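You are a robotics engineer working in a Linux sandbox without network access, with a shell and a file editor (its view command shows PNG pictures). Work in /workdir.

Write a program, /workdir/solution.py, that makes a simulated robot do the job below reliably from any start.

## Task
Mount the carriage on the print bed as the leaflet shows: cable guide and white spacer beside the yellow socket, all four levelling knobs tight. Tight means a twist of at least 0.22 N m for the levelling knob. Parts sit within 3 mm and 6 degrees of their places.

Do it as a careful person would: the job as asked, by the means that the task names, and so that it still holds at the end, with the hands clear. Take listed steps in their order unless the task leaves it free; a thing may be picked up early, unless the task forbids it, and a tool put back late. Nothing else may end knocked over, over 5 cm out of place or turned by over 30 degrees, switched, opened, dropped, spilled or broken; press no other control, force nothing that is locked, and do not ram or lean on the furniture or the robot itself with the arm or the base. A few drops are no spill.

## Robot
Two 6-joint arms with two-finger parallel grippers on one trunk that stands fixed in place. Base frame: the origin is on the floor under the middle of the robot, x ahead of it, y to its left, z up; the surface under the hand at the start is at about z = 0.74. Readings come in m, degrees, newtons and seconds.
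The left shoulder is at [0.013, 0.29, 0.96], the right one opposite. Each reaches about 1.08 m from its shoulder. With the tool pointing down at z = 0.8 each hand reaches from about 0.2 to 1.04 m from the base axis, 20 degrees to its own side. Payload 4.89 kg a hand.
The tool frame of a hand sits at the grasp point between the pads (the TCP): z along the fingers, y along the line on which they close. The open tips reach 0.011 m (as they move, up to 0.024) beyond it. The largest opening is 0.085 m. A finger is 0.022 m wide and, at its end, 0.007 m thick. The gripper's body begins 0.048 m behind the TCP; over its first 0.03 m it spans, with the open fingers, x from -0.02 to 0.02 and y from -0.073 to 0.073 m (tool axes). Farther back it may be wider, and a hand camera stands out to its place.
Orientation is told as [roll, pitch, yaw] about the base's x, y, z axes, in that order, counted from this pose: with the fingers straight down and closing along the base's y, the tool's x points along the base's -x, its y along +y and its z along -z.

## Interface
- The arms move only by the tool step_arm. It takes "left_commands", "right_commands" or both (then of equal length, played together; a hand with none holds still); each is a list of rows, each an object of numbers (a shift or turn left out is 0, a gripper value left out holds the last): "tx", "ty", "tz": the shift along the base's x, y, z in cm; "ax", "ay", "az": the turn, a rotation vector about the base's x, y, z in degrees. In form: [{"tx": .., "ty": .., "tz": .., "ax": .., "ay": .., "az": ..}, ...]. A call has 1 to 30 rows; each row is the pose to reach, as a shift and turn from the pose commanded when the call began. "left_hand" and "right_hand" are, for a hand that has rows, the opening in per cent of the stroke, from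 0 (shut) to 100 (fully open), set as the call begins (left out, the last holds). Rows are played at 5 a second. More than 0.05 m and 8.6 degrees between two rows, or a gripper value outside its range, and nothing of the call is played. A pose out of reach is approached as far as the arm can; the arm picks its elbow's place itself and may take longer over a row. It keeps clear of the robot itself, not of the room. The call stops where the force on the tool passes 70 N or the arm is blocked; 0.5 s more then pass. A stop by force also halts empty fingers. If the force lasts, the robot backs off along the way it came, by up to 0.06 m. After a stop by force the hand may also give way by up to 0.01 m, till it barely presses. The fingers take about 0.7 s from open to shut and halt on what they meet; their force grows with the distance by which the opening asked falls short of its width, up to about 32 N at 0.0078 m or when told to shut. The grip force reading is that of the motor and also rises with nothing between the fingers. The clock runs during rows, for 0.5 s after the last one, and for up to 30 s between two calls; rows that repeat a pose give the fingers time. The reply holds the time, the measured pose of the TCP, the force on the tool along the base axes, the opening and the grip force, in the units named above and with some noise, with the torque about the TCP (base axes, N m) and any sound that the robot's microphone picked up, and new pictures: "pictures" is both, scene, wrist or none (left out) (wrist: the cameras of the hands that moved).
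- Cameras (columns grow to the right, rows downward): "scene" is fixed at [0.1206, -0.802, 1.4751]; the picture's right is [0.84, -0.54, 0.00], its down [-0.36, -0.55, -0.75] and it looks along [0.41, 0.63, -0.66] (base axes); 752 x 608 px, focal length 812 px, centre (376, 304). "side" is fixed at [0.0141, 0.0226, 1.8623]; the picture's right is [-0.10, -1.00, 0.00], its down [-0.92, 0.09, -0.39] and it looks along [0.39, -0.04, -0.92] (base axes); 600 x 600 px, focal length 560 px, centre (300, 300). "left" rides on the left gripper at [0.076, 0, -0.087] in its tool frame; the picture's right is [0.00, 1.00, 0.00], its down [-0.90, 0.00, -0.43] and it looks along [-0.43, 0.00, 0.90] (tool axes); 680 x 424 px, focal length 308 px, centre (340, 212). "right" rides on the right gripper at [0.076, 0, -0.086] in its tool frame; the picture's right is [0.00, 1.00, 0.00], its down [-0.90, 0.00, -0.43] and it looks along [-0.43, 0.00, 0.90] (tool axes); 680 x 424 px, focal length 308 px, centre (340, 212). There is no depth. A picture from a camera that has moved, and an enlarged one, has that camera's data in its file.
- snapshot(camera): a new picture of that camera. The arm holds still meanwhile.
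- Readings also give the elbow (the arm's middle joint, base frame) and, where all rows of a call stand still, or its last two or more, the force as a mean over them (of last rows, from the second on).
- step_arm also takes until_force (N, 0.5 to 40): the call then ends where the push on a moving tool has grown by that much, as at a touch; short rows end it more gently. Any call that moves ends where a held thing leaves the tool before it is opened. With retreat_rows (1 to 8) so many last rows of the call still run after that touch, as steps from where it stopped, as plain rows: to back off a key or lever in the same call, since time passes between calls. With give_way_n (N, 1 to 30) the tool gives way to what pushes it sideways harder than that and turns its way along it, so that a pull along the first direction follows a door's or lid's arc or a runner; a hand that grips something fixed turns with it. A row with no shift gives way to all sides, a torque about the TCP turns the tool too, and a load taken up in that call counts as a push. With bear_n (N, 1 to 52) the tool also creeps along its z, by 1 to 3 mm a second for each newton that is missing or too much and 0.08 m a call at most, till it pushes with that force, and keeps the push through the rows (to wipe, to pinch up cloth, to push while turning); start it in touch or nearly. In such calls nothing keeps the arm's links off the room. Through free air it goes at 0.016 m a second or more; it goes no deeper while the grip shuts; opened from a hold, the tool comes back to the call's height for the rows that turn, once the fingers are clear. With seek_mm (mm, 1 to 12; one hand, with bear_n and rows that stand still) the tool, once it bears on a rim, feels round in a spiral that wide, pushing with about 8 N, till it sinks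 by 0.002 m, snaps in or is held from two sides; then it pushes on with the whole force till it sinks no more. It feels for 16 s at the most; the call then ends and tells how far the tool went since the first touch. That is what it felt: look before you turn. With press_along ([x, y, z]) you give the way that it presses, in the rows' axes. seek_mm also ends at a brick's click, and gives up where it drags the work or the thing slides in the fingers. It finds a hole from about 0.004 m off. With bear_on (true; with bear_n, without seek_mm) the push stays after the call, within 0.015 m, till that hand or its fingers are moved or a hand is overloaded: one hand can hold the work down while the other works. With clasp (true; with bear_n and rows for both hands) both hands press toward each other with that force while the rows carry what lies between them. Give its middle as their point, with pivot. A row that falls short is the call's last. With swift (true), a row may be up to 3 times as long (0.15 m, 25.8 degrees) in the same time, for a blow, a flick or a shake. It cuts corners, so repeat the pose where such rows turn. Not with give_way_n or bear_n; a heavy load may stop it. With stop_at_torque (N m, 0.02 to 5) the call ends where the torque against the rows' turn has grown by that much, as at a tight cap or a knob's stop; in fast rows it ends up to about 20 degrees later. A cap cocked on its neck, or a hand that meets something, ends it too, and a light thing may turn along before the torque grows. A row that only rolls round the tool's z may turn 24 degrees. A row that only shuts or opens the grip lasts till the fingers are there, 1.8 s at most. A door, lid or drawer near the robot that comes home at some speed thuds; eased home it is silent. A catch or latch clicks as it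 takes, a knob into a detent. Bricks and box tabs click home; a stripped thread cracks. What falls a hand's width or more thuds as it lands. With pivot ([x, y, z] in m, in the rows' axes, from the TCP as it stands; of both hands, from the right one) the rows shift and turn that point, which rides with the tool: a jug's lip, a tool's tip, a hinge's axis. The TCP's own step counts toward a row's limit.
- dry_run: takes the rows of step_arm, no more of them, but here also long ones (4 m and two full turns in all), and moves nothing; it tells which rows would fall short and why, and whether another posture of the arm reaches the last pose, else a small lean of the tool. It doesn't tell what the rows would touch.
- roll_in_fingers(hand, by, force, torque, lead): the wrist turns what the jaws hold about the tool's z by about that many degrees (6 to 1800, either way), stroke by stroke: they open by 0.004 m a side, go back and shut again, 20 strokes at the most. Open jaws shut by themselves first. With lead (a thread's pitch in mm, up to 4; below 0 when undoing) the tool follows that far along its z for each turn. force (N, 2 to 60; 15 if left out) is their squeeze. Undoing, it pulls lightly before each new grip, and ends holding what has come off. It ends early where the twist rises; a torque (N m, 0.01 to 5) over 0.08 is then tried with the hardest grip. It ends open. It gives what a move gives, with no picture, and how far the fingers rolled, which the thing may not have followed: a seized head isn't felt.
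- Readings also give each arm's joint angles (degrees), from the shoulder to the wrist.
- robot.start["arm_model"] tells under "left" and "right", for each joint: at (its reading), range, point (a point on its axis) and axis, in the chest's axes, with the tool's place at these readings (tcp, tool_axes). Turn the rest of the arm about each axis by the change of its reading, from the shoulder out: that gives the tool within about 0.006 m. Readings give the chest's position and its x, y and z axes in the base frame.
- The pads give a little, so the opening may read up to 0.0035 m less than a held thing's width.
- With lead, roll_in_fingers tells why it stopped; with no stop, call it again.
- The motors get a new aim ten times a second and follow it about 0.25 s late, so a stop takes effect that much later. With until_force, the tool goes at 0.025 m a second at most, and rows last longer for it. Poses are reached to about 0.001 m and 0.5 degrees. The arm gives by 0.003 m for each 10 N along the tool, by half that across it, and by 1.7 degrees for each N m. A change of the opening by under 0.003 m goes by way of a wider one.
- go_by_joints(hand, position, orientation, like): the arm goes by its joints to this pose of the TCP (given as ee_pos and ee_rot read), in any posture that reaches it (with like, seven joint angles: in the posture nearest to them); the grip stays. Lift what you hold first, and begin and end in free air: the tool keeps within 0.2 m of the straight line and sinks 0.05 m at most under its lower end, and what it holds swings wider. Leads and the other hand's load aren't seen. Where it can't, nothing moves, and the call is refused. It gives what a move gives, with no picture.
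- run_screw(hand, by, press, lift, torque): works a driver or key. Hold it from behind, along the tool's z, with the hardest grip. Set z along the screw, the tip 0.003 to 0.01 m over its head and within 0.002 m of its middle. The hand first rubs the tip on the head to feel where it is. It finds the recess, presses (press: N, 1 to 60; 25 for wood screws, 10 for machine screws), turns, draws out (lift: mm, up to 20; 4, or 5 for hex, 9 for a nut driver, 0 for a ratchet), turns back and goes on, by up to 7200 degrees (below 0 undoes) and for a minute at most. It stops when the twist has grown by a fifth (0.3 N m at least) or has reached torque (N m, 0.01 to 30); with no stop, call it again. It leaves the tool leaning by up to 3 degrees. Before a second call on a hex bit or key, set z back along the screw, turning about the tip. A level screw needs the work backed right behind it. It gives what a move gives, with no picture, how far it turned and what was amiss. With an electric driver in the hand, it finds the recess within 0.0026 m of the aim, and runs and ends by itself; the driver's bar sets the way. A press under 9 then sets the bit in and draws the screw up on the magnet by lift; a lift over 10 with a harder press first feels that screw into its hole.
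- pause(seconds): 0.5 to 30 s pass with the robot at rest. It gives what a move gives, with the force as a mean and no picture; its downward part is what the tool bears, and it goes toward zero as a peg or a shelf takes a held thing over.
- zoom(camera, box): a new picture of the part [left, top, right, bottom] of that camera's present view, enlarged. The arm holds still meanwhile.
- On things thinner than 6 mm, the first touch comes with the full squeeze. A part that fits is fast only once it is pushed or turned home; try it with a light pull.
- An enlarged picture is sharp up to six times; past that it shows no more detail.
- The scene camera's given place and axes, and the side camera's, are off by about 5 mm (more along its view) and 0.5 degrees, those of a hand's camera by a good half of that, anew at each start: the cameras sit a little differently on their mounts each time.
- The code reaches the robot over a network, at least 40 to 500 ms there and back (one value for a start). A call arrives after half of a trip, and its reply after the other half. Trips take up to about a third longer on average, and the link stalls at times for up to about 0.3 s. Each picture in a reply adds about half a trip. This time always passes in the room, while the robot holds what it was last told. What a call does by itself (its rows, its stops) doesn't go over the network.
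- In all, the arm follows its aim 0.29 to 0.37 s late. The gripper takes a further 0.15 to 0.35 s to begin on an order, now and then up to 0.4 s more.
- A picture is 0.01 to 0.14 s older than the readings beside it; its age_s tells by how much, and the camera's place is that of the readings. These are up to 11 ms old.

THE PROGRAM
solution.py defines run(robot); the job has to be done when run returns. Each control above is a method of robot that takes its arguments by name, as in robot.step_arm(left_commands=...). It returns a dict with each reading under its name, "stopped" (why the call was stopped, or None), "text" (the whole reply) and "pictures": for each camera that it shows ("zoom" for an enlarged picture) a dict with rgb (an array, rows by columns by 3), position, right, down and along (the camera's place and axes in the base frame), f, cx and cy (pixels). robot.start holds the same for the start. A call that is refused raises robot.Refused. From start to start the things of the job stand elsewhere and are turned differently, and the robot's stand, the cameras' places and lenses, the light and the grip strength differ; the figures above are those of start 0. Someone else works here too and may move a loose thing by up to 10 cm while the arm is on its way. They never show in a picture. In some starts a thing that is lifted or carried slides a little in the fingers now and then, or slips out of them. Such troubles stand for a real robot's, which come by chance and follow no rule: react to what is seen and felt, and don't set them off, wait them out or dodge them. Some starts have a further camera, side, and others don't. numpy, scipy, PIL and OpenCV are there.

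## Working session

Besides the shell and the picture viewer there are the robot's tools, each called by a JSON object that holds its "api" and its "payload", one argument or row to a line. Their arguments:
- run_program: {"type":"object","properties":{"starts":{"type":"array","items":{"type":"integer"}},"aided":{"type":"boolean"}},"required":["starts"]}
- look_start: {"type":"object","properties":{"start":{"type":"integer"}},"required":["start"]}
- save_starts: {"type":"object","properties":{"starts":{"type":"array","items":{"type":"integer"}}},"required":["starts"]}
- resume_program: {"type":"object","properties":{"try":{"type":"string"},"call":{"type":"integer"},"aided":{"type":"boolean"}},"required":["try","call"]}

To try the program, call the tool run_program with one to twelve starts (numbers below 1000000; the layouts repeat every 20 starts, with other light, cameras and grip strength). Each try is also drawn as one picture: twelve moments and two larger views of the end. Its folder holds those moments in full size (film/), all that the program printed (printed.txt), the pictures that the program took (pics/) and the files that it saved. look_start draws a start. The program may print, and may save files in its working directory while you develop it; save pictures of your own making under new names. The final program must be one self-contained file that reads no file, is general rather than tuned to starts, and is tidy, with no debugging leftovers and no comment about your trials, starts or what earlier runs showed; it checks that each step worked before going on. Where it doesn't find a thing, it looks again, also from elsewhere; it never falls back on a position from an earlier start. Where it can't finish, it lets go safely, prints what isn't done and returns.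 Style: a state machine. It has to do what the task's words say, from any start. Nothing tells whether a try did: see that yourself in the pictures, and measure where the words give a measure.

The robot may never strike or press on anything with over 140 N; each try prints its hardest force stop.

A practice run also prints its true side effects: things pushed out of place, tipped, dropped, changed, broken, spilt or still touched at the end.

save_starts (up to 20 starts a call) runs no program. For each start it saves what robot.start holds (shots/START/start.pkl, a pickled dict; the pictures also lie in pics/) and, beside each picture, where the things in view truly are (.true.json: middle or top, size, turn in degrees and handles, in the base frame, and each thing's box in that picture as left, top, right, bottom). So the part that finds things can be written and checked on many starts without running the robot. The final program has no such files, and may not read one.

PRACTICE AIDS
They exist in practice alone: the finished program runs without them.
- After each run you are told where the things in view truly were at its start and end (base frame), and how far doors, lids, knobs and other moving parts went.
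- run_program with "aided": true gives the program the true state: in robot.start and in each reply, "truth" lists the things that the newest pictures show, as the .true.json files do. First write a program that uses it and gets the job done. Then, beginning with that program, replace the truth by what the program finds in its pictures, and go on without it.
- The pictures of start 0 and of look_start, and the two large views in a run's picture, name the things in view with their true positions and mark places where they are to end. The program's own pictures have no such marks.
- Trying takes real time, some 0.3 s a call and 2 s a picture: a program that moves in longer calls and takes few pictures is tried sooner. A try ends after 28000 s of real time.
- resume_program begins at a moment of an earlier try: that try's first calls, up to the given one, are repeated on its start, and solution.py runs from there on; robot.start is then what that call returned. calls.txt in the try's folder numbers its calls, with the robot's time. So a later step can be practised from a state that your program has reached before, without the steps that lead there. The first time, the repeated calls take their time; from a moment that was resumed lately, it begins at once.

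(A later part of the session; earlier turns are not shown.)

{"api": "run_program", "payload": {
  "starts": [1200,2403,3604,4805,5006,6208,7409,8611,9813,10014],
  "aided": false
}}

```text
start 1200: the program ran to its end; ended at 918 s after 509 calls; force stops 0; side effects: none; picture: runs/029_start1200/film.png
truly, at the start (base frame, m): heated print bed middle [0.417, 0.076, 0.761], turned -89.0 degrees; cable guide middle [0.487, -0.343, 0.751], turned -97.0 degrees; short spacer middle [0.436, -0.369, 0.751], turned -72.0 degrees; tall spacer middle [0.535, -0.167, 0.753], turned -80.0 degrees; tall spacer middle [0.483, -0.278, 0.753], turned -42.0 degrees; tall spacer middle [0.364, -0.367, 0.753], turned 87.0 degrees; bed carriage middle [0.44, 0.365, 0.755], turned -93.0 degrees; levelling knob middle [0.389, -0.159, 0.751], turned -21.0 degrees; levelling knob middle [0.34, -0.219, 0.751], turned -60.0 degrees; levelling knob middle [0.465, -0.188, 0.751], turned 70.0 degrees; levelling knob middle [0.429, -0.261, 0.751], turned -97.0 degrees; print bed leaflet middle [0.69, -0.039, 0.873], turned -94.0 degrees; print bed fittings tray middle [0.424, -0.265, 0.746], turned -97.0 degrees; print bed parts tray middle [0.44, 0.365, 0.746], turned -93.0 degrees
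truly, at the end (base frame, m): heated print bed middle [0.415, 0.073, 0.761], turned -90.0 degrees; cable guide middle [0.507, 0.153, 0.754], turned -90.0 degrees; short spacer middle [0.494, 0.153, 0.757], turned -149.0 degrees; tall spacer middle [0.495, -0.008, 0.756], turned -80.0 degrees; tall spacer middle [0.335, 0.154, 0.756], turned -42.0 degrees; tall spacer middle [0.334, -0.007, 0.756], turned 87.0 degrees; bed carriage middle [0.414, 0.074, 0.776], turned -90.0 degrees; levelling knob middle [0.335, -0.007, 0.776], turned -112.0 degrees; levelling knob middle [0.335, 0.153, 0.776], turned -123.0 degrees; levelling knob middle [0.495, 0.153, 0.776], turned 11.0 degrees; levelling knob middle [0.495, -0.007, 0.776], turned 156.0 degrees; print bed parts tray middle [0.44, 0.365, 0.746], turned -93.0 degrees
The carriage is mounted and all four knobs are tight.

start 2403: the program ran to its end; ended at 992 s after 576 calls; force stops 0; side effects: none; picture: runs/029_start2403/film.png
truly, at the start (base frame, m): heated print bed middle [0.397, 0.171, 0.761], turned -96.0 degrees; cable guide middle [0.512, -0.187, 0.751], turned -99.0 degrees; short spacer middle [0.299, -0.302, 0.747], turned -148.0 degrees; tall spacer middle [0.509, -0.073, 0.753], turned 101.0 degrees; tall spacer middle [0.555, -0.129, 0.749], turned 159.0 degrees; tall spacer middle [0.373, -0.331, 0.749], turned 3.0 degrees; bed carriage middle [0.419, 0.481, 0.755], turned -99.0 degrees; levelling knob middle [0.329, -0.035, 0.751], turned -170.0 degrees; levelling knob middle [0.319, -0.156, 0.751], turned -76.0 degrees; levelling knob middle [0.448, -0.063, 0.751], turned 146.0 degrees; levelling knob middle [0.426, -0.132, 0.751], turned -90.0 degrees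; print bed leaflet middle [0.693, 0.068, 0.873], turned -87.0 degrees; print bed parts tray middle [0.419, 0.481, 0.746], turned -99.0 degrees; print bed fittings tray middle [0.421, -0.137, 0.746], turned -90.0 degrees
truly, at the end (base frame, m): heated print bed middle [0.395, 0.168, 0.761], turned -97.0 degrees; cable guide middle [0.495, 0.237, 0.754], turned -97.0 degrees; short spacer middle [0.485, 0.237, 0.757], turned -157.0 degrees; tall spacer middle [0.464, 0.079, 0.756], turned 95.0 degrees; tall spacer middle [0.325, 0.257, 0.756], turned 151.0 degrees; tall spacer middle [0.306, 0.098, 0.756], turned -2.0 degrees; bed carriage middle [0.395, 0.168, 0.776], turned -97.0 degrees; levelling knob middle [0.306, 0.098, 0.776], turned 98.0 degrees; levelling knob middle [0.325, 0.257, 0.776], turned -152.0 degrees; levelling knob middle [0.484, 0.238, 0.776], turned 92.0 degrees; levelling knob middle [0.465, 0.079, 0.776], turned 157.0 degrees; print bed parts tray middle [0.419, 0.481, 0.746], turned -99.0 degrees
Trouble in LOOK_CLOSER: the cable guide is not where it was
The carriage is mounted and all four knobs are tight.

start 3604: the program ran to its end; ended at 1004 s after 544 calls; force stops 0; side effects: none; picture: runs/029_start3604/film.png
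truly, at the start (base frame, m): heated print bed middle [0.411, -0.06, 0.761], turned -89.0 degrees; cable guide middle [0.441, -0.526, 0.747], turned -84.0 degrees; short spacer middle [0.328, -0.532, 0.747], turned 75.0 degrees; tall spacer middle [0.508, -0.225, 0.749], turned -135.0 degrees; tall spacer middle [0.507, -0.357, 0.749], turned 107.0 degrees; tall spacer middle [0.235, -0.402, 0.749], turned -142.0 degrees; bed carriage middle [0.342, 0.25, 0.755], turned -94.0 degrees; levelling knob middle [0.306, -0.247, 0.751], turned -117.0 degrees; levelling knob middle [0.275, -0.314, 0.751], turned 90.0 degrees; levelling knob middle [0.378, -0.235, 0.751], turned 21.0 degrees; levelling knob middle [0.362, -0.349, 0.751], turned 76.0 degrees; print bed leaflet middle [0.66, 0.055, 0.873], turned -88.0 degrees; print bed fittings tray middle [0.371, -0.337, 0.746], turned -90.0 degrees; print bed parts tray middle [0.342, 0.25, 0.746], turned -94.0 degrees
truly, at the end (base frame, m): heated print bed middle [0.41, -0.062, 0.761], turned -89.0 degrees; cable guide middle [0.501, 0.02, 0.754], turned -89.0 degrees; short spacer middle [0.489, 0.02, 0.757], turned 72.0 degrees; tall spacer middle [0.49, -0.141, 0.756], turned -135.0 degrees; tall spacer middle [0.328, 0.018, 0.756], turned 110.0 degrees; tall spacer middle [0.331, -0.142, 0.756], turned -147.0 degrees; bed carriage middle [0.409, -0.062, 0.776], turned -89.0 degrees; levelling knob middle [0.331, -0.143, 0.776], turned 168.0 degrees; levelling knob middle [0.329, 0.017, 0.776], turned 30.0 degrees; levelling knob middle [0.489, 0.019, 0.776], turned -107.0 degrees; levelling knob middle [0.491, -0.141, 0.776], turned -25.0 degrees; print bed fittings tray middle [0.371, -0.337, 0.746], turned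 -90.0 degrees
Trouble in LOOK_CLOSER: the cable guide is not where it was
The carriage is mounted and all four knobs are tight.

start 4805: the program ran to its end; ended at 888 s after 527 calls; force stops 0; side effects: none; picture: runs/029_start4805/film.png
truly, at the start (base frame, m): heated print bed middle [0.634, 0.014, 0.761], turned -80.0 degrees; cable guide middle [0.685, -0.382, 0.751], turned -90.0 degrees; short spacer middle [0.639, -0.353, 0.751], turned 9.0 degrees; tall spacer middle [0.688, -0.146, 0.749], turned -136.0 degrees; tall spacer middle [0.698, -0.292, 0.753], turned -90.0 degrees; tall spacer middle [0.569, -0.404, 0.753], turned 65.0 degrees; bed carriage middle [0.63, 0.313, 0.755], turned -93.0 degrees; levelling knob middle [0.544, -0.212, 0.751], turned -110.0 degrees; levelling knob middle [0.512, -0.3, 0.751], turned 180.0 degrees; levelling knob middle [0.619, -0.236, 0.751], turned -90.0 degrees; levelling knob middle [0.618, -0.306, 0.751], turned -90.0 degrees; print bed parts tray middle [0.63, 0.313, 0.746], turned -93.0 degrees; print bed fittings tray middle [0.613, -0.311, 0.746], turned -90.0 degrees; print bed leaflet middle [0.891, 0.004, 0.873], turned -89.0 degrees
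truly, at the end (base frame, m): heated print bed middle [0.634, 0.012, 0.761], turned -81.0 degrees; cable guide middle [0.711, 0.106, 0.754], turned -81.0 degrees; short spacer middle [0.7, 0.103, 0.757], turned 27.0 degrees; tall spacer middle [0.725, -0.054, 0.756], turned -141.0 degrees; tall spacer middle [0.541, 0.078, 0.756], turned -96.0 degrees; tall spacer middle [0.567, -0.08, 0.756], turned 60.0 degrees; bed carriage middle [0.633, 0.011, 0.776], turned -81.0 degrees; levelling knob middle [0.568, -0.08, 0.776], turned 169.0 degrees; levelling knob middle [0.542, 0.078, 0.776], turned 125.0 degrees; levelling knob middle [0.699, 0.104, 0.776], turned -130.0 degrees; levelling knob middle [0.726, -0.054, 0.776], turned 175.0 degrees
The carriage is mounted and all four knobs are tight.

start 5006: the program ran to its end; ended at 1005 s after 566 calls; force stops 0; side effects: none; picture: runs/029_start5006/film.png
truly, at the start (base frame, m): heated print bed middle [0.65, 0.042, 0.761], turned -75.0 degrees; cable guide middle [0.757, -0.342, 0.751], turned -79.0 degrees; short spacer middle [0.583, -0.371, 0.747], turned -179.0 degrees; tall spacer middle [0.741, -0.178, 0.753], turned 87.0 degrees; tall spacer middle [0.782, -0.25, 0.753], turned -178.0 degrees; tall spacer middle [0.533, -0.318, 0.749], turned -77.0 degrees; bed carriage middle [0.664, 0.391, 0.755], turned -157.0 degrees; levelling knob middle [0.576, -0.139, 0.751], turned -172.0 degrees; levelling knob middle [0.601, -0.232, 0.751], turned -90.0 degrees; levelling knob middle [0.634, -0.16, 0.751], turned 97.0 degrees; levelling knob middle [0.676, -0.232, 0.751], turned -90.0 degrees; print bed fittings tray middle [0.671, -0.237, 0.746], turned -90.0 degrees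; print bed parts tray middle [0.674, 0.381, 0.746], turned -78.0 degrees
truly, at the end (base frame, m): heated print bed middle [0.646, 0.04, 0.761], turned -76.0 degrees; cable guide middle [0.715, 0.14, 0.754], turned -76.0 degrees; short spacer middle [0.704, 0.137, 0.757], turned 105.0 degrees; tall spacer middle [0.742, -0.019, 0.756], turned 86.0 degrees; tall spacer middle [0.549, 0.098, 0.756], turned -179.0 degrees; tall spacer middle [0.587, -0.057, 0.756], turned -75.0 degrees; bed carriage middle [0.646, 0.04, 0.776], turned -76.0 degrees; levelling knob middle [0.705, 0.137, 0.776], turned 86.0 degrees; levelling knob middle [0.55, 0.099, 0.776], turned -152.0 degrees; levelling knob middle [0.588, -0.057, 0.776], turned 21.0 degrees; levelling knob middle [0.743, -0.019, 0.776], turned 170.0 degrees
Trouble in LOOK_CLOSER: the cable guide is not where it was
The carriage is mounted and all four knobs are tight.

start 6208: the program ran to its end; ended at 934 s after 531 calls; force stops 0; side effects: none; picture: runs/029_start6208/film.png
truly, at the start (base frame, m): heated print bed middle [0.389, 0.133, 0.761], turned -88.0 degrees; cable guide middle [0.521, -0.216, 0.751], turned 29.0 degrees; short spacer middle [0.56, -0.295, 0.747], turned -44.0 degrees; tall spacer middle [0.507, -0.077, 0.753], turned -143.0 degrees; tall spacer middle [0.622, -0.095, 0.749], turned 7.0 degrees; tall spacer middle [0.323, -0.217, 0.753], turned 154.0 degrees; bed carriage middle [0.394, 0.453, 0.755], turned -86.0 degrees; levelling knob middle [0.331, -0.054, 0.751], turned 50.0 degrees; levelling knob middle [0.351, -0.132, 0.751], turned -90.0 degrees; levelling knob middle [0.415, -0.109, 0.751], turned 93.0 degrees; levelling knob middle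 [0.433, -0.17, 0.751], turned -1.0 degrees; print bed leaflet middle [0.719, 0.227, 0.873], turned -85.0 degrees; print bed fittings tray middle [0.421, -0.137, 0.746], turned -90.0 degrees; print bed parts tray middle [0.394, 0.453, 0.746], turned -86.0 degrees
truly, at the end (base frame, m): heated print bed middle [0.388, 0.132, 0.761], turned -89.0 degrees; cable guide middle [0.478, 0.215, 0.754], turned -88.0 degrees; short spacer middle [0.466, 0.214, 0.757], turned -43.0 degrees; tall spacer middle [0.469, 0.054, 0.756], turned -143.0 degrees; tall spacer middle [0.309, 0.051, 0.756], turned 11.0 degrees; tall spacer middle [0.306, 0.211, 0.756], turned 158.0 degrees; bed carriage middle [0.389, 0.132, 0.776], turned -89.0 degrees; levelling knob middle [0.467, 0.214, 0.776], turned -1.0 degrees; levelling knob middle [0.31, 0.051, 0.776], turned -163.0 degrees; levelling knob middle [0.47, 0.054, 0.776], turned -9.0 degrees; levelling knob middle [0.307, 0.21, 0.776], turned -63.0 degrees; print bed parts tray middle [0.394, 0.453, 0.746], turned -86.0 degrees
The carriage is mounted and all four knobs are tight.

start 7409: the program ran to its end; ended at 964 s after 538 calls; force stops 0; side effects: none; picture: runs/029_start7409/film.png
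truly, at the start (base frame, m): heated print bed middle [0.394, 0.135, 0.761], turned -95.0 degrees; cable guide middle [0.517, -0.24, 0.751], turned 85.0 degrees; short spacer middle [0.506, -0.313, 0.747], turned -89.0 degrees; tall spacer middle [0.574, -0.086, 0.749], turned 99.0 degrees; tall spacer middle [0.503, -0.138, 0.753], turned 113.0 degrees; tall spacer middle [0.392, -0.248, 0.753], turned -125.0 degrees; bed carriage middle [0.389, 0.412, 0.755], turned -91.0 degrees; levelling knob middle [0.321, -0.077, 0.751], turned 82.0 degrees; levelling knob middle [0.351, -0.132, 0.751], turned -90.0 degrees; levelling knob middle [0.483, -0.062, 0.751], turned -44.0 degrees; levelling knob middle [0.413, -0.149, 0.751], turned -163.0 degrees; print bed leaflet middle [0.707, 0.262, 0.873], turned -76.0 degrees; print bed fittings tray middle [0.421, -0.137, 0.746], turned -90.0 degrees; print bed parts tray middle [0.389, 0.412, 0.746], turned -91.0 degrees
truly, at the end (base frame, m): heated print bed middle [0.391, 0.134, 0.761], turned -97.0 degrees; cable guide middle [0.491, 0.203, 0.754], turned -96.0 degrees; short spacer middle [0.479, 0.204, 0.757], turned -95.0 degrees; tall spacer middle [0.46, 0.045, 0.756], turned 95.0 degrees; tall spacer middle [0.32, 0.222, 0.756], turned 105.0 degrees; tall spacer middle [0.302, 0.064, 0.756], turned -115.0 degrees; bed carriage middle [0.391, 0.134, 0.776], turned -97.0 degrees; levelling knob middle [0.302, 0.064, 0.776], turned 2.0 degrees; levelling knob middle [0.32, 0.223, 0.776], turned -170.0 degrees; levelling knob middle [0.479, 0.204, 0.776], turned -101.0 degrees; levelling knob middle [0.461, 0.045, 0.776], turned 80.0 degrees; print bed parts tray middle [0.389, 0.412, 0.746], turned -91.0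 degrees
Trouble in LOOK_CLOSER: the orange spacer is not where it was
The carriage is mounted and all four knobs are tight.

start 8611: the program ran to its end; ended at 935 s after 539 calls; force stops 0; side effects: none; picture: runs/029_start8611/film.png
truly, at the start (base frame, m): heated print bed middle [0.654, 0.067, 0.761], turned -95.0 degrees; cable guide middle [0.743, -0.307, 0.751], turned -90.0 degrees; short spacer middle [0.714, -0.371, 0.747], turned 35.0 degrees; tall spacer middle [0.753, -0.094, 0.749], turned -61.0 degrees; tall spacer middle [0.81, -0.274, 0.749], turned 64.0 degrees; tall spacer middle [0.608, -0.35, 0.753], turned -16.0 degrees; bed carriage middle [0.633, 0.341, 0.755], turned -90.0 degrees; levelling knob middle [0.603, -0.137, 0.751], turned -130.0 degrees; levelling knob middle [0.601, -0.232, 0.751], turned -90.0 degrees; levelling knob middle [0.704, -0.182, 0.751], turned -161.0 degrees; levelling knob middle [0.689, -0.256, 0.751], turned 160.0 degrees; print bed parts tray middle [0.633, 0.341, 0.746], turned -90.0 degrees; print bed fittings tray middle [0.671, -0.237, 0.746], turned -90.0 degrees; print bed leaflet middle [0.967, 0.058, 0.873], turned -80.0 degrees
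truly, at the end (base frame, m): heated print bed middle [0.652, 0.062, 0.761], turned -95.0 degrees; cable guide middle [0.75, 0.134, 0.754], turned -95.0 degrees; short spacer middle [0.738, 0.135, 0.757], turned -52.0 degrees; tall spacer middle [0.725, -0.024, 0.756], turned -72.0 degrees; tall spacer middle [0.58, 0.149, 0.756], turned 62.0 degrees; tall spacer middle [0.566, -0.01, 0.756], turned -26.0 degrees; bed carriage middle [0.652, 0.063, 0.776], turned -95.0 degrees; levelling knob middle [0.739, 0.135, 0.776], turned 114.0 degrees; levelling knob middle [0.579, 0.148, 0.776], turned -142.0 degrees; levelling knob middle [0.566, -0.011, 0.776], turned 116.0 degrees; levelling knob middle [0.725, -0.024, 0.776], turned 58.0 degrees
The carriage is mounted and all four knobs are tight.

start 9813: the program ran to its end; ended at 1052 s after 530 calls; force stops 0; side effects: none; picture: runs/029_start9813/film.png
truly, at the start (base frame, m): heated print bed middle [0.348, 0.019, 0.761], turned -87.0 degrees; cable guide middle [0.506, -0.419, 0.747], turned -105.0 degrees; short spacer middle [0.37, -0.336, 0.751], turned -179.0 degrees; tall spacer middle [0.523, -0.208, 0.749], turned 172.0 degrees; tall spacer middle [0.458, -0.259, 0.753], turned 82.0 degrees; tall spacer middle [0.218, -0.285, 0.749], turned 81.0 degrees; bed carriage middle [0.362, 0.34, 0.755], turned -106.0 degrees; levelling knob middle [0.309, -0.143, 0.751], turned 171.0 degrees; levelling knob middle [0.3, -0.253, 0.751], turned -52.0 degrees; levelling knob middle [0.376, -0.162, 0.751], turned -90.0 degrees; levelling knob middle [0.376, -0.232, 0.751], turned -90.0 degrees; print bed leaflet middle [0.681, 0.007, 0.873], turned -100.0 degrees; print bed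 fittings tray middle [0.371, -0.237, 0.746], turned -90.0 degrees
truly, at the end (base frame, m): heated print bed middle [0.347, 0.015, 0.761], turned -87.0 degrees; cable guide middle [0.434, 0.1, 0.754], turned -88.0 degrees; short spacer middle [0.423, 0.098, 0.757], turned 110.0 degrees; tall spacer middle [0.43, -0.061, 0.756], turned 173.0 degrees; tall spacer middle [0.27, -0.069, 0.756], turned 84.0 degrees; tall spacer middle [0.263, 0.091, 0.756], turned 85.0 degrees; bed carriage middle [0.346, 0.016, 0.776], turned -88.0 degrees; levelling knob middle [0.27, -0.068, 0.776], turned 81.0 degrees; levelling knob middle [0.263, 0.091, 0.776], turned -108.0 degrees; levelling knob middle [0.423, 0.099, 0.776], turned -144.0 degrees; levelling knob middle [0.43, -0.061, 0.776], turned 177.0 degrees; print bed parts tray middle [0.362, 0.34, 0.746], turned -106.0 degrees
The carriage is mounted and all four knobs are tight.

start 10014: the program ran to its end; ended at 1184 s after 543 calls; force stops 0; side effects: none; picture: runs/029_start10014/film.png
truly, at the start (base frame, m): heated print bed middle [0.4, -0.003, 0.761], turned 12.0 degrees; cable guide middle [0.493, -0.357, 0.751], turned -90.0 degrees; short spacer middle [0.419, -0.425, 0.747], turned -17.0 degrees; tall spacer middle [0.573, -0.248, 0.749], turned 54.0 degrees; tall spacer middle [0.521, -0.299, 0.753], turned 152.0 degrees; tall spacer middle [0.376, -0.389, 0.753], turned 162.0 degrees; bed carriage middle [0.415, 0.293, 0.755], turned -100.0 degrees; levelling knob middle [0.355, -0.189, 0.751], turned 77.0 degrees; levelling knob middle [0.351, -0.282, 0.751], turned -90.0 degrees; levelling knob middle [0.475, -0.192, 0.751], turned 98.0 degrees; levelling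 knob middle [0.426, -0.282, 0.751], turned -90.0 degrees; print bed leaflet middle [0.727, -0.037, 0.873], turned -98.0 degrees; print bed fittings tray middle [0.421, -0.287, 0.746], turned -90.0 degrees; print bed parts tray middle [0.415, 0.293, 0.746], turned -100.0 degrees
truly, at the end (base frame, m): heated print bed middle [0.4, -0.003, 0.761], turned 9.0 degrees; cable guide middle [0.306, 0.073, 0.754], turned 9.0 degrees; short spacer middle [0.308, 0.063, 0.757], turned -148.0 degrees; tall spacer middle [0.466, 0.089, 0.756], turned 52.0 degrees; tall spacer middle [0.334, -0.095, 0.756], turned 150.0 degrees; tall spacer middle [0.492, -0.07, 0.756], turned 154.0 degrees; bed carriage middle [0.4, -0.003, 0.776], turned -171.0 degrees; levelling knob middle [0.308, 0.062, 0.776], turned -75.0 degrees; levelling knob middle [0.334, -0.095, 0.776], turned -166.0 degrees; levelling knob middle [0.492, -0.069, 0.776], turned 11.0 degrees; levelling knob middle [0.466, 0.089, 0.776], turned -131.0 degrees
Trouble in LOOK_CLOSER: the white spacer is not where it was
The carriage is mounted and all four knobs are tight.
```

```bash
cd /workdir; cat > dev/measure.py <<'E'
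import sys, numpy as np
# per line: start; bed x y yaw; guide x y yaw; white x y; 3 x orange x y; carriage x y yaw; 4 x knob x y  (mm)
S=np.array([(-80,80),(80,80),(80,-80),(-80,-80)])
for l in sys.stdin:
    v=np.array(l.split(),float); b,g,w,o,c,k=v[1:4],v[4:7],v[7:9],v[9:15].reshape(3,2),v[15:18],v[18:].reshape(4,2)
    a=np.radians(b[2]); R=np.array([[np.cos(a),-np.sin(a)],[np.sin(a),np.cos(a)]]); L=lambda p:(p[...,:2]-b[:2])@R
    n=np.linalg.norm; near=lambda P,T:n(L(P)[:,None]-T,axis=2).min(0).max()
    print(int(v[0]),'mm: guide %.1f white %.1f orange %.1f carriage %.1f knobs %.1f | deg: guide %d carriage %d'%(n(L(g)-(-80,91.5)),n(L(w)-S[0]),near(o,S[1:]),n(L(c)),near(k,S),(g[2]-b[2]+180)%360-180,(c[2]-b[2]+90)%180-90))
E
python dev/measure.py <<'E'
1200 415 73 -90 507 153 -90 494 153 495 -8 335 154 334 -7 414 74 -90 335 -7 335 153 495 153 495 -7
2403 395 168 -97 495 237 -97 485 237 464 79 325 257 306 98 395 168 -97 306 98 325 257 484 238 465 79
3604 410 -62 -89 501 20 -89 489 20 490 -141 328 18 331 -142 409 -62 -89 331 -143 329 17 489 19 491 -141
4805 634 12 -81 711 106 -81 700 103 725 -54 541 78 567 -80 633 11 -81 568 -80 542 78 699 104 726 -54
5006 646 40 -76 715 140 -76 704 137 742 -19 549 98 587 -57 646 40 -76 705 137 550 99 588 -57 743 -19
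6208 388 132 -89 478 215 -88 466 214 469 54 309 51 306 211 389 132 -89 467 214 310 51 470 54 307 210
7409 391 134 -97 491 203 -96 479 204 460 45 320 222 302 64 391 134 -97 302 64 320 223 479 204 461 45
8611 652 62 -95 750 134 -95 738 135 725 -24 580 149 566 -10 652 63 -95 739 135 579 148 566 -11 725 -24
9813 347 15 -87 434 100 -88 423 98 430 -61 270 -69 263 91 346 16 -88 270 -68 263 91 423 99 430 -61
10014 400 -3 9 306 73 9 308 63 466 89 334 -95 492 -70 400 -3 -171 308 62 334 -95 492 -69 466 89
E
cat > dev/ends.py <<'E'
import sys,glob,os
from PIL import Image, ImageDraw
ds=sorted(glob.glob(f'/workdir/runs/{sys.argv[1]}_start*'),key=lambda d:int(d.split('start')[1]))
W=Image.new('RGB',(5*380,2*330))
for i,d in enumerate(ds):
    f=max(glob.glob(d+'/pics/*.png'),key=lambda f:int(os.path.basename(f).split('_')[0]))
    im=Image.open(f).convert('RGB'); im.thumbnail((376,326)); ImageDraw.Draw(im).text((4,4),d.split('_')[-1],fill=(0,255,0)); W.paste(im,(i%5*380,i//5*330))
W.save('/tmp/ends.png')
E
python dev/ends.py 029
```

```text
1200 mm: guide 0.5 white 1.0 orange 1.0 carriage 1.4 knobs 0.0 | deg: guide 0 carriage 0
2403 mm: guide 0.9 white 1.1 orange 0.7 carriage 0.0 knobs 0.4 | deg: guide 0 carriage 0
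3604 mm: guide 1.0 white 0.7 orange 1.5 carriage 1.0 knobs 0.6 | deg: guide 0 carriage 0
4805 mm: guide 1.1 white 0.7 orange 1.6 carriage 1.4 knobs 1.6 | deg: guide 0 carriage 0
5006 mm: guide 0.5 white 0.3 orange 1.2 carriage 0.0 knobs 1.2 | deg: guide 0 carriage 0
6208 mm: guide 1.4 white 0.9 orange 0.7 carriage 1.0 knobs 0.9 | deg: guide 1 carriage 0
7409 mm: guide 0.9 white 1.2 orange 1.8 carriage 0.0 knobs 1.4 | deg: guide 1 carriage 0
8611 mm: guide 0.3 white 0.7 orange 1.0 carriage 1.0 knobs 0.7 | deg: guide 0 carriage 0
9813 mm: guide 0.4 white 1.1 orange 1.3 carriage 1.4 knobs 1.7 | deg: guide -1 carriage -1
10014 mm: guide 2.0 white 0.7 orange 0.7 carriage 0.0 knobs 1.6 | deg: guide 0 carriage 0
```

View /tmp/ends.png

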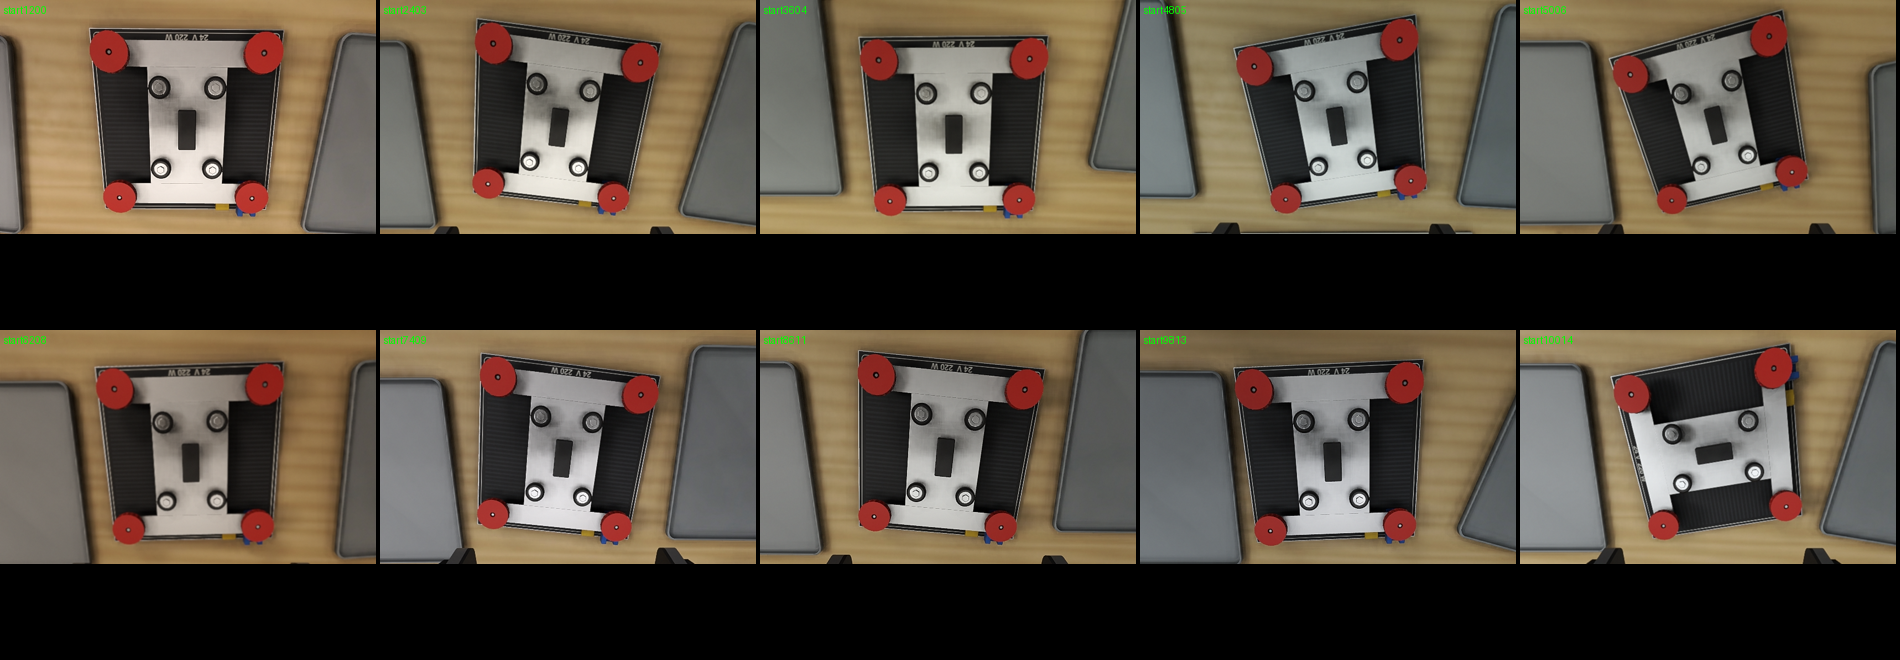

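{"api": "run_program", "payload": {
  "starts": [11201,12402,13607,14810,15012,16215,17416,18617,19818,20019],
  "aided": false
}}

```text
start 11201: the program ran to its end; ended at 912 s after 515 calls; force stops 0; side effects: none; picture: runs/030_start11201/film.png
truly, at the start (base frame, m): heated print bed middle [0.412, 0.051, 0.761], turned 14.0 degrees; cable guide middle [0.351, -0.446, 0.747], turned -77.0 degrees; short spacer middle [0.451, -0.35, 0.751], turned -56.0 degrees; tall spacer middle [0.572, -0.149, 0.747], turned -88.0 degrees; tall spacer middle [0.481, -0.246, 0.753], turned 2.0 degrees; tall spacer middle [0.375, -0.374, 0.749], turned 115.0 degrees; bed carriage middle [0.427, 0.379, 0.755], turned -99.0 degrees; levelling knob middle [0.351, -0.162, 0.751], turned -90.0 degrees; levelling knob middle [0.353, -0.262, 0.751], turned -148.0 degrees; levelling knob middle [0.443, -0.146, 0.751], turned 151.0 degrees; levelling knob middle [0.426, -0.232, 0.751], turned -90.0 degrees; print bed leaflet middle [0.72, 0.041, 0.873], turned -87.0 degrees; print bed fittings tray middle [0.421, -0.237, 0.746], turned -90.0 degrees; print bed parts tray middle [0.427, 0.379, 0.746], turned -99.0 degrees
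truly, at the end (base frame, m): heated print bed middle [0.41, 0.049, 0.761], turned 14.0 degrees; cable guide middle [0.311, 0.118, 0.754], turned 14.0 degrees; short spacer middle [0.313, 0.107, 0.757], turned 150.0 degrees; tall spacer middle [0.506, -0.01, 0.756], turned -83.0 degrees; tall spacer middle [0.468, 0.145, 0.756], turned 1.0 degrees; tall spacer middle [0.351, -0.049, 0.756], turned 111.0 degrees; bed carriage middle [0.409, 0.048, 0.776], turned -166.0 degrees; levelling knob middle [0.313, 0.107, 0.776], turned 178.0 degrees; levelling knob middle [0.351, -0.048, 0.776], turned 150.0 degrees; levelling knob middle [0.507, -0.01, 0.776], turned 89.0 degrees; levelling knob middle [0.468, 0.146, 0.776], turned -132.0 degrees; print bed parts tray middle [0.427, 0.379, 0.746], turned -99.0 degrees
The carriage is mounted and all four knobs are tight.

start 12402: the program ran to its end; ended at 923 s after 535 calls; force stops 0; side effects: none; picture: runs/030_start12402/film.png
truly, at the start (base frame, m): heated print bed middle [0.635, 0.073, 0.761], turned -95.0 degrees; cable guide middle [0.709, -0.294, 0.751], turned -133.0 degrees; short spacer middle [0.684, -0.348, 0.747], turned 149.0 degrees; tall spacer middle [0.796, -0.095, 0.749], turned 127.0 degrees; tall spacer middle [0.734, -0.237, 0.753], turned -97.0 degrees; tall spacer middle [0.581, -0.287, 0.753], turned -88.0 degrees; bed carriage middle [0.653, 0.379, 0.755], turned -94.0 degrees; levelling knob middle [0.551, -0.139, 0.751], turned 151.0 degrees; levelling knob middle [0.548, -0.236, 0.751], turned 76.0 degrees; levelling knob middle [0.647, -0.12, 0.751], turned -79.0 degrees; levelling knob middle [0.61, -0.224, 0.751], turned 164.0 degrees; print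 bed fittings tray middle [0.648, -0.214, 0.746], turned -88.0 degrees; print bed parts tray middle [0.653, 0.379, 0.746], turned -94.0 degrees
truly, at the end (base frame, m): heated print bed middle [0.633, 0.072, 0.761], turned -96.0 degrees; cable guide middle [0.733, 0.141, 0.754], turned -97.0 degrees; short spacer middle [0.721, 0.143, 0.757], turned 64.0 degrees; tall spacer middle [0.704, -0.015, 0.756], turned 121.0 degrees; tall spacer middle [0.562, 0.16, 0.756], turned -129.0 degrees; tall spacer middle [0.545, 0.001, 0.756], turned -94.0 degrees; bed carriage middle [0.633, 0.072, 0.776], turned -96.0 degrees; levelling knob middle [0.545, 0.001, 0.776], turned 68.0 degrees; levelling knob middle [0.562, 0.16, 0.776], turned 4.0 degrees; levelling knob middle [0.721, 0.143, 0.776], turned 159.0 degrees; levelling knob middle [0.705, -0.016, 0.776], turned 49.0 degrees
Trouble in LOOK_CLOSER: the levelling knob is not where it was
The carriage is mounted and all four knobs are tight.

start 13607: the program ran to its end; ended at 1081 s after 540 calls; force stops 0; side effects: none; picture: runs/030_start13607/film.png
truly, at the start (base frame, m): heated print bed middle [0.398, 0.083, 0.761], turned -1.0 degrees; cable guide middle [0.65, -0.317, 0.747], turned 53.0 degrees; short spacer middle [0.407, -0.299, 0.751], turned -25.0 degrees; tall spacer middle [0.464, -0.116, 0.753], turned -5.0 degrees; tall spacer middle [0.652, -0.13, 0.749], turned -46.0 degrees; tall spacer middle [0.319, -0.241, 0.753], turned -54.0 degrees; bed carriage middle [0.43, 0.428, 0.755], turned -93.0 degrees; levelling knob middle [0.348, -0.096, 0.751], turned -150.0 degrees; levelling knob middle [0.351, -0.182, 0.751], turned -90.0 degrees; levelling knob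 middle [0.41, -0.097, 0.751], turned 87.0 degrees; levelling knob middle [0.414, -0.203, 0.751], turned 79.0 degrees; print bed leaflet middle [0.725, 0.116, 0.873], turned -90.0 degrees; print bed fittings tray middle [0.421, -0.187, 0.746], turned -90.0 degrees; print bed parts tray middle [0.43, 0.428, 0.746], turned -93.0 degrees
truly, at the end (base frame, m): heated print bed middle [0.394, 0.079, 0.761], turned -2.0 degrees; cable guide middle [0.317, 0.174, 0.754], turned -3.0 degrees; short spacer middle [0.317, 0.162, 0.757], turned 154.0 degrees; tall spacer middle [0.477, 0.156, 0.756], turned -10.0 degrees; tall spacer middle [0.472, -0.005, 0.756], turned -52.0 degrees; tall spacer middle [0.311, 0.001, 0.756], turned -59.0 degrees; bed carriage middle [0.394, 0.078, 0.776], turned 178.0 degrees; levelling knob middle [0.317, 0.161, 0.776], turned 58.0 degrees; levelling knob middle [0.477, 0.156, 0.776], turned -149.0 degrees; levelling knob middle [0.472, -0.004, 0.776], turned 2.0 degrees; levelling knob middle [0.312, 0.001, 0.776], turned 19.0 degrees; print bed parts tray middle [0.43, 0.428, 0.746], turned -93.0 degrees
The carriage is mounted and all four knobs are tight.

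start 14810: the program ran to its end; ended at 920 s after 529 calls; force stops 0; side effects: none; picture: runs/030_start14810/film.png
truly, at the start (base frame, m): heated print bed middle [0.392, 0.066, 0.761], turned 92.0 degrees; cable guide middle [0.567, -0.387, 0.747], turned 41.0 degrees; short spacer middle [0.413, -0.236, 0.751], turned 1.0 degrees; tall spacer middle [0.463, -0.15, 0.753], turned -30.0 degrees; tall spacer middle [0.563, -0.212, 0.749], turned 155.0 degrees; tall spacer middle [0.249, -0.424, 0.749], turned -166.0 degrees; bed carriage middle [0.367, 0.382, 0.755], turned -78.0 degrees; levelling knob middle [0.281, -0.142, 0.751], turned -89.0 degrees; levelling knob middle [0.282, -0.212, 0.751], turned -89.0 degrees; levelling knob middle [0.356, -0.141, 0.751], turned -89.0 degrees; levelling knob middle [0.352, -0.195, 0.751], turned 7.0 degrees; print bed leaflet middle [0.635, 0.102, 0.873], turned -91.0 degrees; print bed parts tray middle [0.367, 0.382, 0.746], turned -78.0 degrees
truly, at the end (base frame, m): heated print bed middle [0.391, 0.064, 0.761], turned 91.0 degrees; cable guide middle [0.301, -0.019, 0.754], turned 91.0 degrees; short spacer middle [0.312, -0.019, 0.757], turned 3.0 degrees; tall spacer middle [0.309, 0.142, 0.756], turned -25.0 degrees; tall spacer middle [0.472, -0.014, 0.756], turned 157.0 degrees; tall spacer middle [0.468, 0.145, 0.756], turned 171.0 degrees; bed carriage middle [0.392, 0.063, 0.776], turned -89.0 degrees; levelling knob middle [0.313, -0.018, 0.776], turned 167.0 degrees; levelling knob middle [0.473, -0.015, 0.776], turned 161.0 degrees; levelling knob middle [0.469, 0.145, 0.776], turned -116.0 degrees; levelling knob middle [0.309, 0.142, 0.776], turned -47.0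 degrees; print bed parts tray middle [0.367, 0.382, 0.746], turned -78.0 degrees
The carriage is mounted and all four knobs are tight.

start 15012: the program ran to its end; ended at 999 s after 553 calls; force stops 0; side effects: none; picture: runs/030_start15012/film.png
truly, at the start (base frame, m): heated print bed middle [0.61, 0.081, 0.761], turned -84.0 degrees; cable guide middle [0.704, -0.28, 0.751], turned 141.0 degrees; short spacer middle [0.682, -0.389, 0.747], turned 51.0 degrees; tall spacer middle [0.709, -0.154, 0.753], turned -143.0 degrees; tall spacer middle [0.771, -0.204, 0.747], turned 89.0 degrees; tall spacer middle [0.543, -0.242, 0.753], turned 92.0 degrees; bed carriage middle [0.639, 0.359, 0.755], turned -95.0 degrees; levelling knob middle [0.551, -0.112, 0.751], turned -90.0 degrees; levelling knob middle [0.551, -0.182, 0.751], turned -90.0 degrees; levelling knob middle [0.626, -0.112, 0.751], turned -90.0 degrees; levelling knob middle [0.628, -0.207, 0.751], turned -24.0 degrees; print bed fittings tray middle [0.621, -0.187, 0.746], turned -90.0 degrees; print bed parts tray middle [0.639, 0.359, 0.746], turned -95.0 degrees; print bed leaflet middle [0.907, 0.073, 0.873], turned -96.0 degrees
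truly, at the end (base frame, m): heated print bed middle [0.602, 0.071, 0.761], turned -86.0 degrees; cable guide middle [0.688, 0.157, 0.754], turned -86.0 degrees; short spacer middle [0.676, 0.156, 0.757], turned 56.0 degrees; tall spacer middle [0.687, -0.003, 0.756], turned -141.0 degrees; tall spacer middle [0.528, -0.015, 0.756], turned 145.0 degrees; tall spacer middle [0.517, 0.146, 0.756], turned 95.0 degrees; bed carriage middle [0.603, 0.071, 0.776], turned -86.0 degrees; levelling knob middle [0.527, -0.015, 0.776], turned -170.0 degrees; levelling knob middle [0.517, 0.145, 0.776], turned -146.0 degrees; levelling knob middle [0.677, 0.156, 0.776], turned -135.0 degrees; levelling knob middle [0.687, -0.004, 0.776], turned -125.0 degrees
Trouble in LOOK_CLOSER: the cable guide is not where it was
The carriage is mounted and all four knobs are tight.

start 16215: the program ran to its end; ended at 1102 s after 531 calls; force stops 0; side effects: none; picture: runs/030_start16215/film.png
truly, at the start (base frame, m): heated print bed middle [0.382, 0.1, 0.761], turned 82.0 degrees; cable guide middle [0.552, -0.336, 0.747], turned 45.0 degrees; short spacer middle [0.423, -0.294, 0.751], turned 166.0 degrees; tall spacer middle [0.485, -0.107, 0.753], turned -34.0 degrees; tall spacer middle [0.441, -0.237, 0.753], turned -38.0 degrees; tall spacer middle [0.452, -0.39, 0.749], turned -146.0 degrees; bed carriage middle [0.363, 0.421, 0.755], turned -95.0 degrees; levelling knob middle [0.271, -0.092, 0.751], turned -31.0 degrees; levelling knob middle [0.301, -0.182, 0.751], turned -90.0 degrees; levelling knob middle [0.409, -0.087, 0.751], turned -104.0 degrees; levelling knob middle [0.378, -0.241, 0.751], turned 49.0 degrees; print bed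 leaflet middle [0.666, 0.026, 0.873], turned -103.0 degrees; print bed fittings tray middle [0.371, -0.187, 0.746], turned -90.0 degrees
truly, at the end (base frame, m): heated print bed middle [0.378, 0.094, 0.761], turned 80.0 degrees; cable guide middle [0.275, 0.031, 0.754], turned 80.0 degrees; short spacer middle [0.286, 0.029, 0.757], turned 62.0 degrees; tall spacer middle [0.313, 0.186, 0.756], turned -26.0 degrees; tall spacer middle [0.443, 0.002, 0.756], turned -31.0 degrees; tall spacer middle [0.47, 0.16, 0.756], turned -145.0 degrees; bed carriage middle [0.379, 0.095, 0.776], turned -100.0 degrees; levelling knob middle [0.286, 0.029, 0.776], turned -117.0 degrees; levelling knob middle [0.313, 0.187, 0.776], turned -148.0 degrees; levelling knob middle [0.471, 0.16, 0.776], turned 167.0 degrees; levelling knob middle [0.443, 0.002, 0.776], turned 43.0 degrees; print bed parts tray middle [0.363, 0.421, 0.746], turned -95.0 degrees
The carriage is mounted and all four knobs are tight.

start 17416: the program ran to its end; ended at 1170 s after 534 calls; force stops 0; side effects: none; picture: runs/030_start17416/film.png
truly, at the start (base frame, m): heated print bed middle [0.648, 0.092, 0.761], turned -88.0 degrees; cable guide middle [0.592, -0.395, 0.747], turned -72.0 degrees; short spacer middle [0.628, -0.326, 0.747], turned -170.0 degrees; tall spacer middle [0.633, -0.062, 0.753], turned -168.0 degrees; tall spacer middle [0.663, -0.163, 0.753], turned 123.0 degrees; tall spacer middle [0.504, -0.323, 0.749], turned -22.0 degrees; bed carriage middle [0.589, 0.368, 0.755], turned -85.0 degrees; levelling knob middle [0.532, -0.106, 0.751], turned 104.0 degrees; levelling knob middle [0.52, -0.177, 0.751], turned -85.0 degrees;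 levelling knob middle [0.589, -0.101, 0.751], turned -85.0 degrees; levelling knob middle [0.594, -0.171, 0.751], turned -85.0 degrees; print bed parts tray middle [0.589, 0.368, 0.746], turned -85.0 degrees; print bed fittings tray middle [0.59, -0.176, 0.746], turned -85.0 degrees; print bed leaflet middle [0.912, 0.119, 0.873], turned -98.0 degrees
truly, at the end (base frame, m): heated print bed middle [0.645, 0.091, 0.761], turned -88.0 degrees; cable guide middle [0.735, 0.173, 0.754], turned -88.0 degrees; short spacer middle [0.723, 0.174, 0.757], turned -165.0 degrees; tall spacer middle [0.728, 0.014, 0.756], turned -163.0 degrees; tall spacer middle [0.562, 0.168, 0.756], turned 121.0 degrees; tall spacer middle [0.568, 0.008, 0.756], turned -20.0 degrees; bed carriage middle [0.645, 0.091, 0.776], turned -89.0 degrees; levelling knob middle [0.568, 0.008, 0.776], turned 27.0 degrees; levelling knob middle [0.563, 0.168, 0.776], turned -142.0 degrees; levelling knob middle [0.723, 0.173, 0.776], turned -138.0 degrees; levelling knob middle [0.728, 0.013, 0.776], turned 179.0 degrees
The carriage is mounted and all four knobs are tight.

start 18617: the program ran to its end; ended at 847 s after 510 calls; force stops 0; side effects: none; picture: runs/030_start18617/film.png
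truly, at the start (base frame, m): heated print bed middle [0.439, 0.058, 0.761], turned 17.0 degrees; cable guide middle [0.506, -0.297, 0.751], turned -133.0 degrees; short spacer middle [0.403, -0.332, 0.751], turned 56.0 degrees; tall spacer middle [0.529, -0.134, 0.753], turned 166.0 degrees; tall spacer middle [0.508, -0.221, 0.753], turned -90.0 degrees; tall spacer middle [0.285, -0.36, 0.749], turned 165.0 degrees; bed carriage middle [0.416, 0.343, 0.755], turned -94.0 degrees; levelling knob middle [0.321, -0.165, 0.751], turned -165.0 degrees; levelling knob middle [0.353, -0.235, 0.751], turned -90.0 degrees; levelling knob middle [0.441, -0.138, 0.751], turned 128.0 degrees; levelling knob middle [0.413, -0.248, 0.751], turned -54.0 degrees; print bed leaflet middle [0.715, 0.113, 0.873], turned -96.0 degrees; print bed fittings tray middle [0.423, -0.24, 0.746], turned -90.0 degrees; print bed parts tray middle [0.416, 0.343, 0.746], turned -94.0 degrees
truly, at the end (base frame, m): heated print bed middle [0.438, 0.057, 0.761], turned 16.0 degrees; cable guide middle [0.336, 0.121, 0.754], turned 17.0 degrees; short spacer middle [0.339, 0.111, 0.757], turned -15.0 degrees; tall spacer middle [0.492, 0.156, 0.756], turned 165.0 degrees; tall spacer middle [0.383, -0.043, 0.756], turned -88.0 degrees; tall spacer middle [0.537, 0.002, 0.756], turned 174.0 degrees; bed carriage middle [0.437, 0.055, 0.776], turned -164.0 degrees; levelling knob middle [0.537, 0.003, 0.776], turned 119.0 degrees; levelling knob middle [0.384, -0.043, 0.776], turned -147.0 degrees; levelling knob middle [0.339, 0.111, 0.776], turned -24.0 degrees; levelling knob middle [0.492, 0.156, 0.776], turned -96.0 degrees; print bed parts tray middle [0.416, 0.343, 0.746], turned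 -94.0 degrees
The carriage is mounted and all four knobs are tight.

start 19818: the program ran to its end; ended at 954 s after 547 calls; force stops 0; side effects: none; picture: runs/030_start19818/film.png
truly, at the start (base frame, m): heated print bed middle [0.369, 0.004, 0.761], turned -106.0 degrees; cable guide middle [0.476, -0.39, 0.751], turned -166.0 degrees; short spacer middle [0.397, -0.412, 0.751], turned -170.0 degrees; tall spacer middle [0.455, -0.189, 0.753], turned 36.0 degrees; tall spacer middle [0.474, -0.323, 0.753], turned 102.0 degrees; tall spacer middle [0.348, -0.392, 0.753], turned -86.0 degrees; bed carriage middle [0.355, 0.308, 0.755], turned -77.0 degrees; levelling knob middle [0.3, -0.242, 0.751], turned -84.0 degrees; levelling knob middle [0.307, -0.311, 0.751], turned -84.0 degrees; levelling knob middle [0.358, -0.211, 0.751], turned 165.0 degrees; levelling knob middle [0.381, -0.304, 0.751], turned -84.0 degrees; print bed leaflet middle [0.638, -0.066, 0.873], turned -87.0 degrees; print bed fittings tray middle [0.377, -0.309, 0.746], turned -84.0 degrees
truly, at the end (base frame, m): heated print bed middle [0.367, 0.004, 0.761], turned -106.0 degrees; cable guide middle [0.477, 0.055, 0.754], turned -106.0 degrees; short spacer middle [0.466, 0.059, 0.757], turned 168.0 degrees; tall spacer middle [0.421, -0.096, 0.756], turned 31.0 degrees; tall spacer middle [0.312, 0.103, 0.756], turned 102.0 degrees; tall spacer middle [0.268, -0.051, 0.756], turned -86.0 degrees; bed carriage middle [0.367, 0.005, 0.776], turned -106.0 degrees; levelling knob middle [0.267, -0.05, 0.776], turned -168.0 degrees; levelling knob middle [0.312, 0.103, 0.776], turned -145.0 degrees; levelling knob middle [0.466, 0.059, 0.776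], turned 55.0 degrees; levelling knob middle [0.421, -0.095, 0.776], turned 158.0 degrees
Trouble in LOOK_CLOSER: the white spacer is not where it was
The carriage is mounted and all four knobs are tight.

start 20019: the program ran to its end; ended at 1026 s after 580 calls; force stops 0; side effects: none; picture: runs/030_start20019/film.png
truly, at the start (base frame, m): heated print bed middle [0.362, 0.028, 0.761], turned -91.0 degrees; cable guide middle [0.434, -0.408, 0.747], turned 97.0 degrees; short spacer middle [0.388, -0.367, 0.751], turned -47.0 degrees; tall spacer middle [0.443, -0.237, 0.753], turned -25.0 degrees; tall spacer middle [0.477, -0.28, 0.753], turned 63.0 degrees; tall spacer middle [0.334, -0.426, 0.749], turned -151.0 degrees; bed carriage middle [0.39, 0.308, 0.755], turned -86.0 degrees; levelling knob middle [0.279, -0.189, 0.751], turned -54.0 degrees; levelling knob middle [0.298, -0.26, 0.751], turned -91.0 degrees; levelling knob middle [0.374, -0.191, 0.751], turned -91.0 degrees; levelling knob middle [0.36, -0.263, 0.751], turned 4.0 degrees; print bed leaflet middle [0.659, 0.097, 0.873], turned -96.0 degrees; print bed fittings tray middle [0.368, -0.266, 0.746], turned -91.0 degrees
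truly, at the end (base frame, m): heated print bed middle [0.361, 0.027, 0.761], turned -92.0 degrees; cable guide middle [0.457, 0.102, 0.754], turned -93.0 degrees; short spacer middle [0.444, 0.103, 0.757], turned -50.0 degrees; tall spacer middle [0.438, -0.056, 0.756], turned -26.0 degrees; tall spacer middle [0.284, 0.11, 0.756], turned 64.0 degrees; tall spacer middle [0.278, -0.05, 0.756], turned -157.0 degrees; bed carriage middle [0.361, 0.027, 0.776], turned -93.0 degrees; levelling knob middle [0.278, -0.05, 0.776], turned -139.0 degrees; levelling knob middle [0.285, 0.11, 0.776], turned -159.0 degrees; levelling knob middle [0.445, 0.103, 0.776], turned -145.0 degrees; levelling knob middle [0.438, -0.057, 0.776], turned -103.0 degrees
Trouble in LOOK_CLOSER: the white spacer is not where it was
The carriage is mounted and all four knobs are tight.
```

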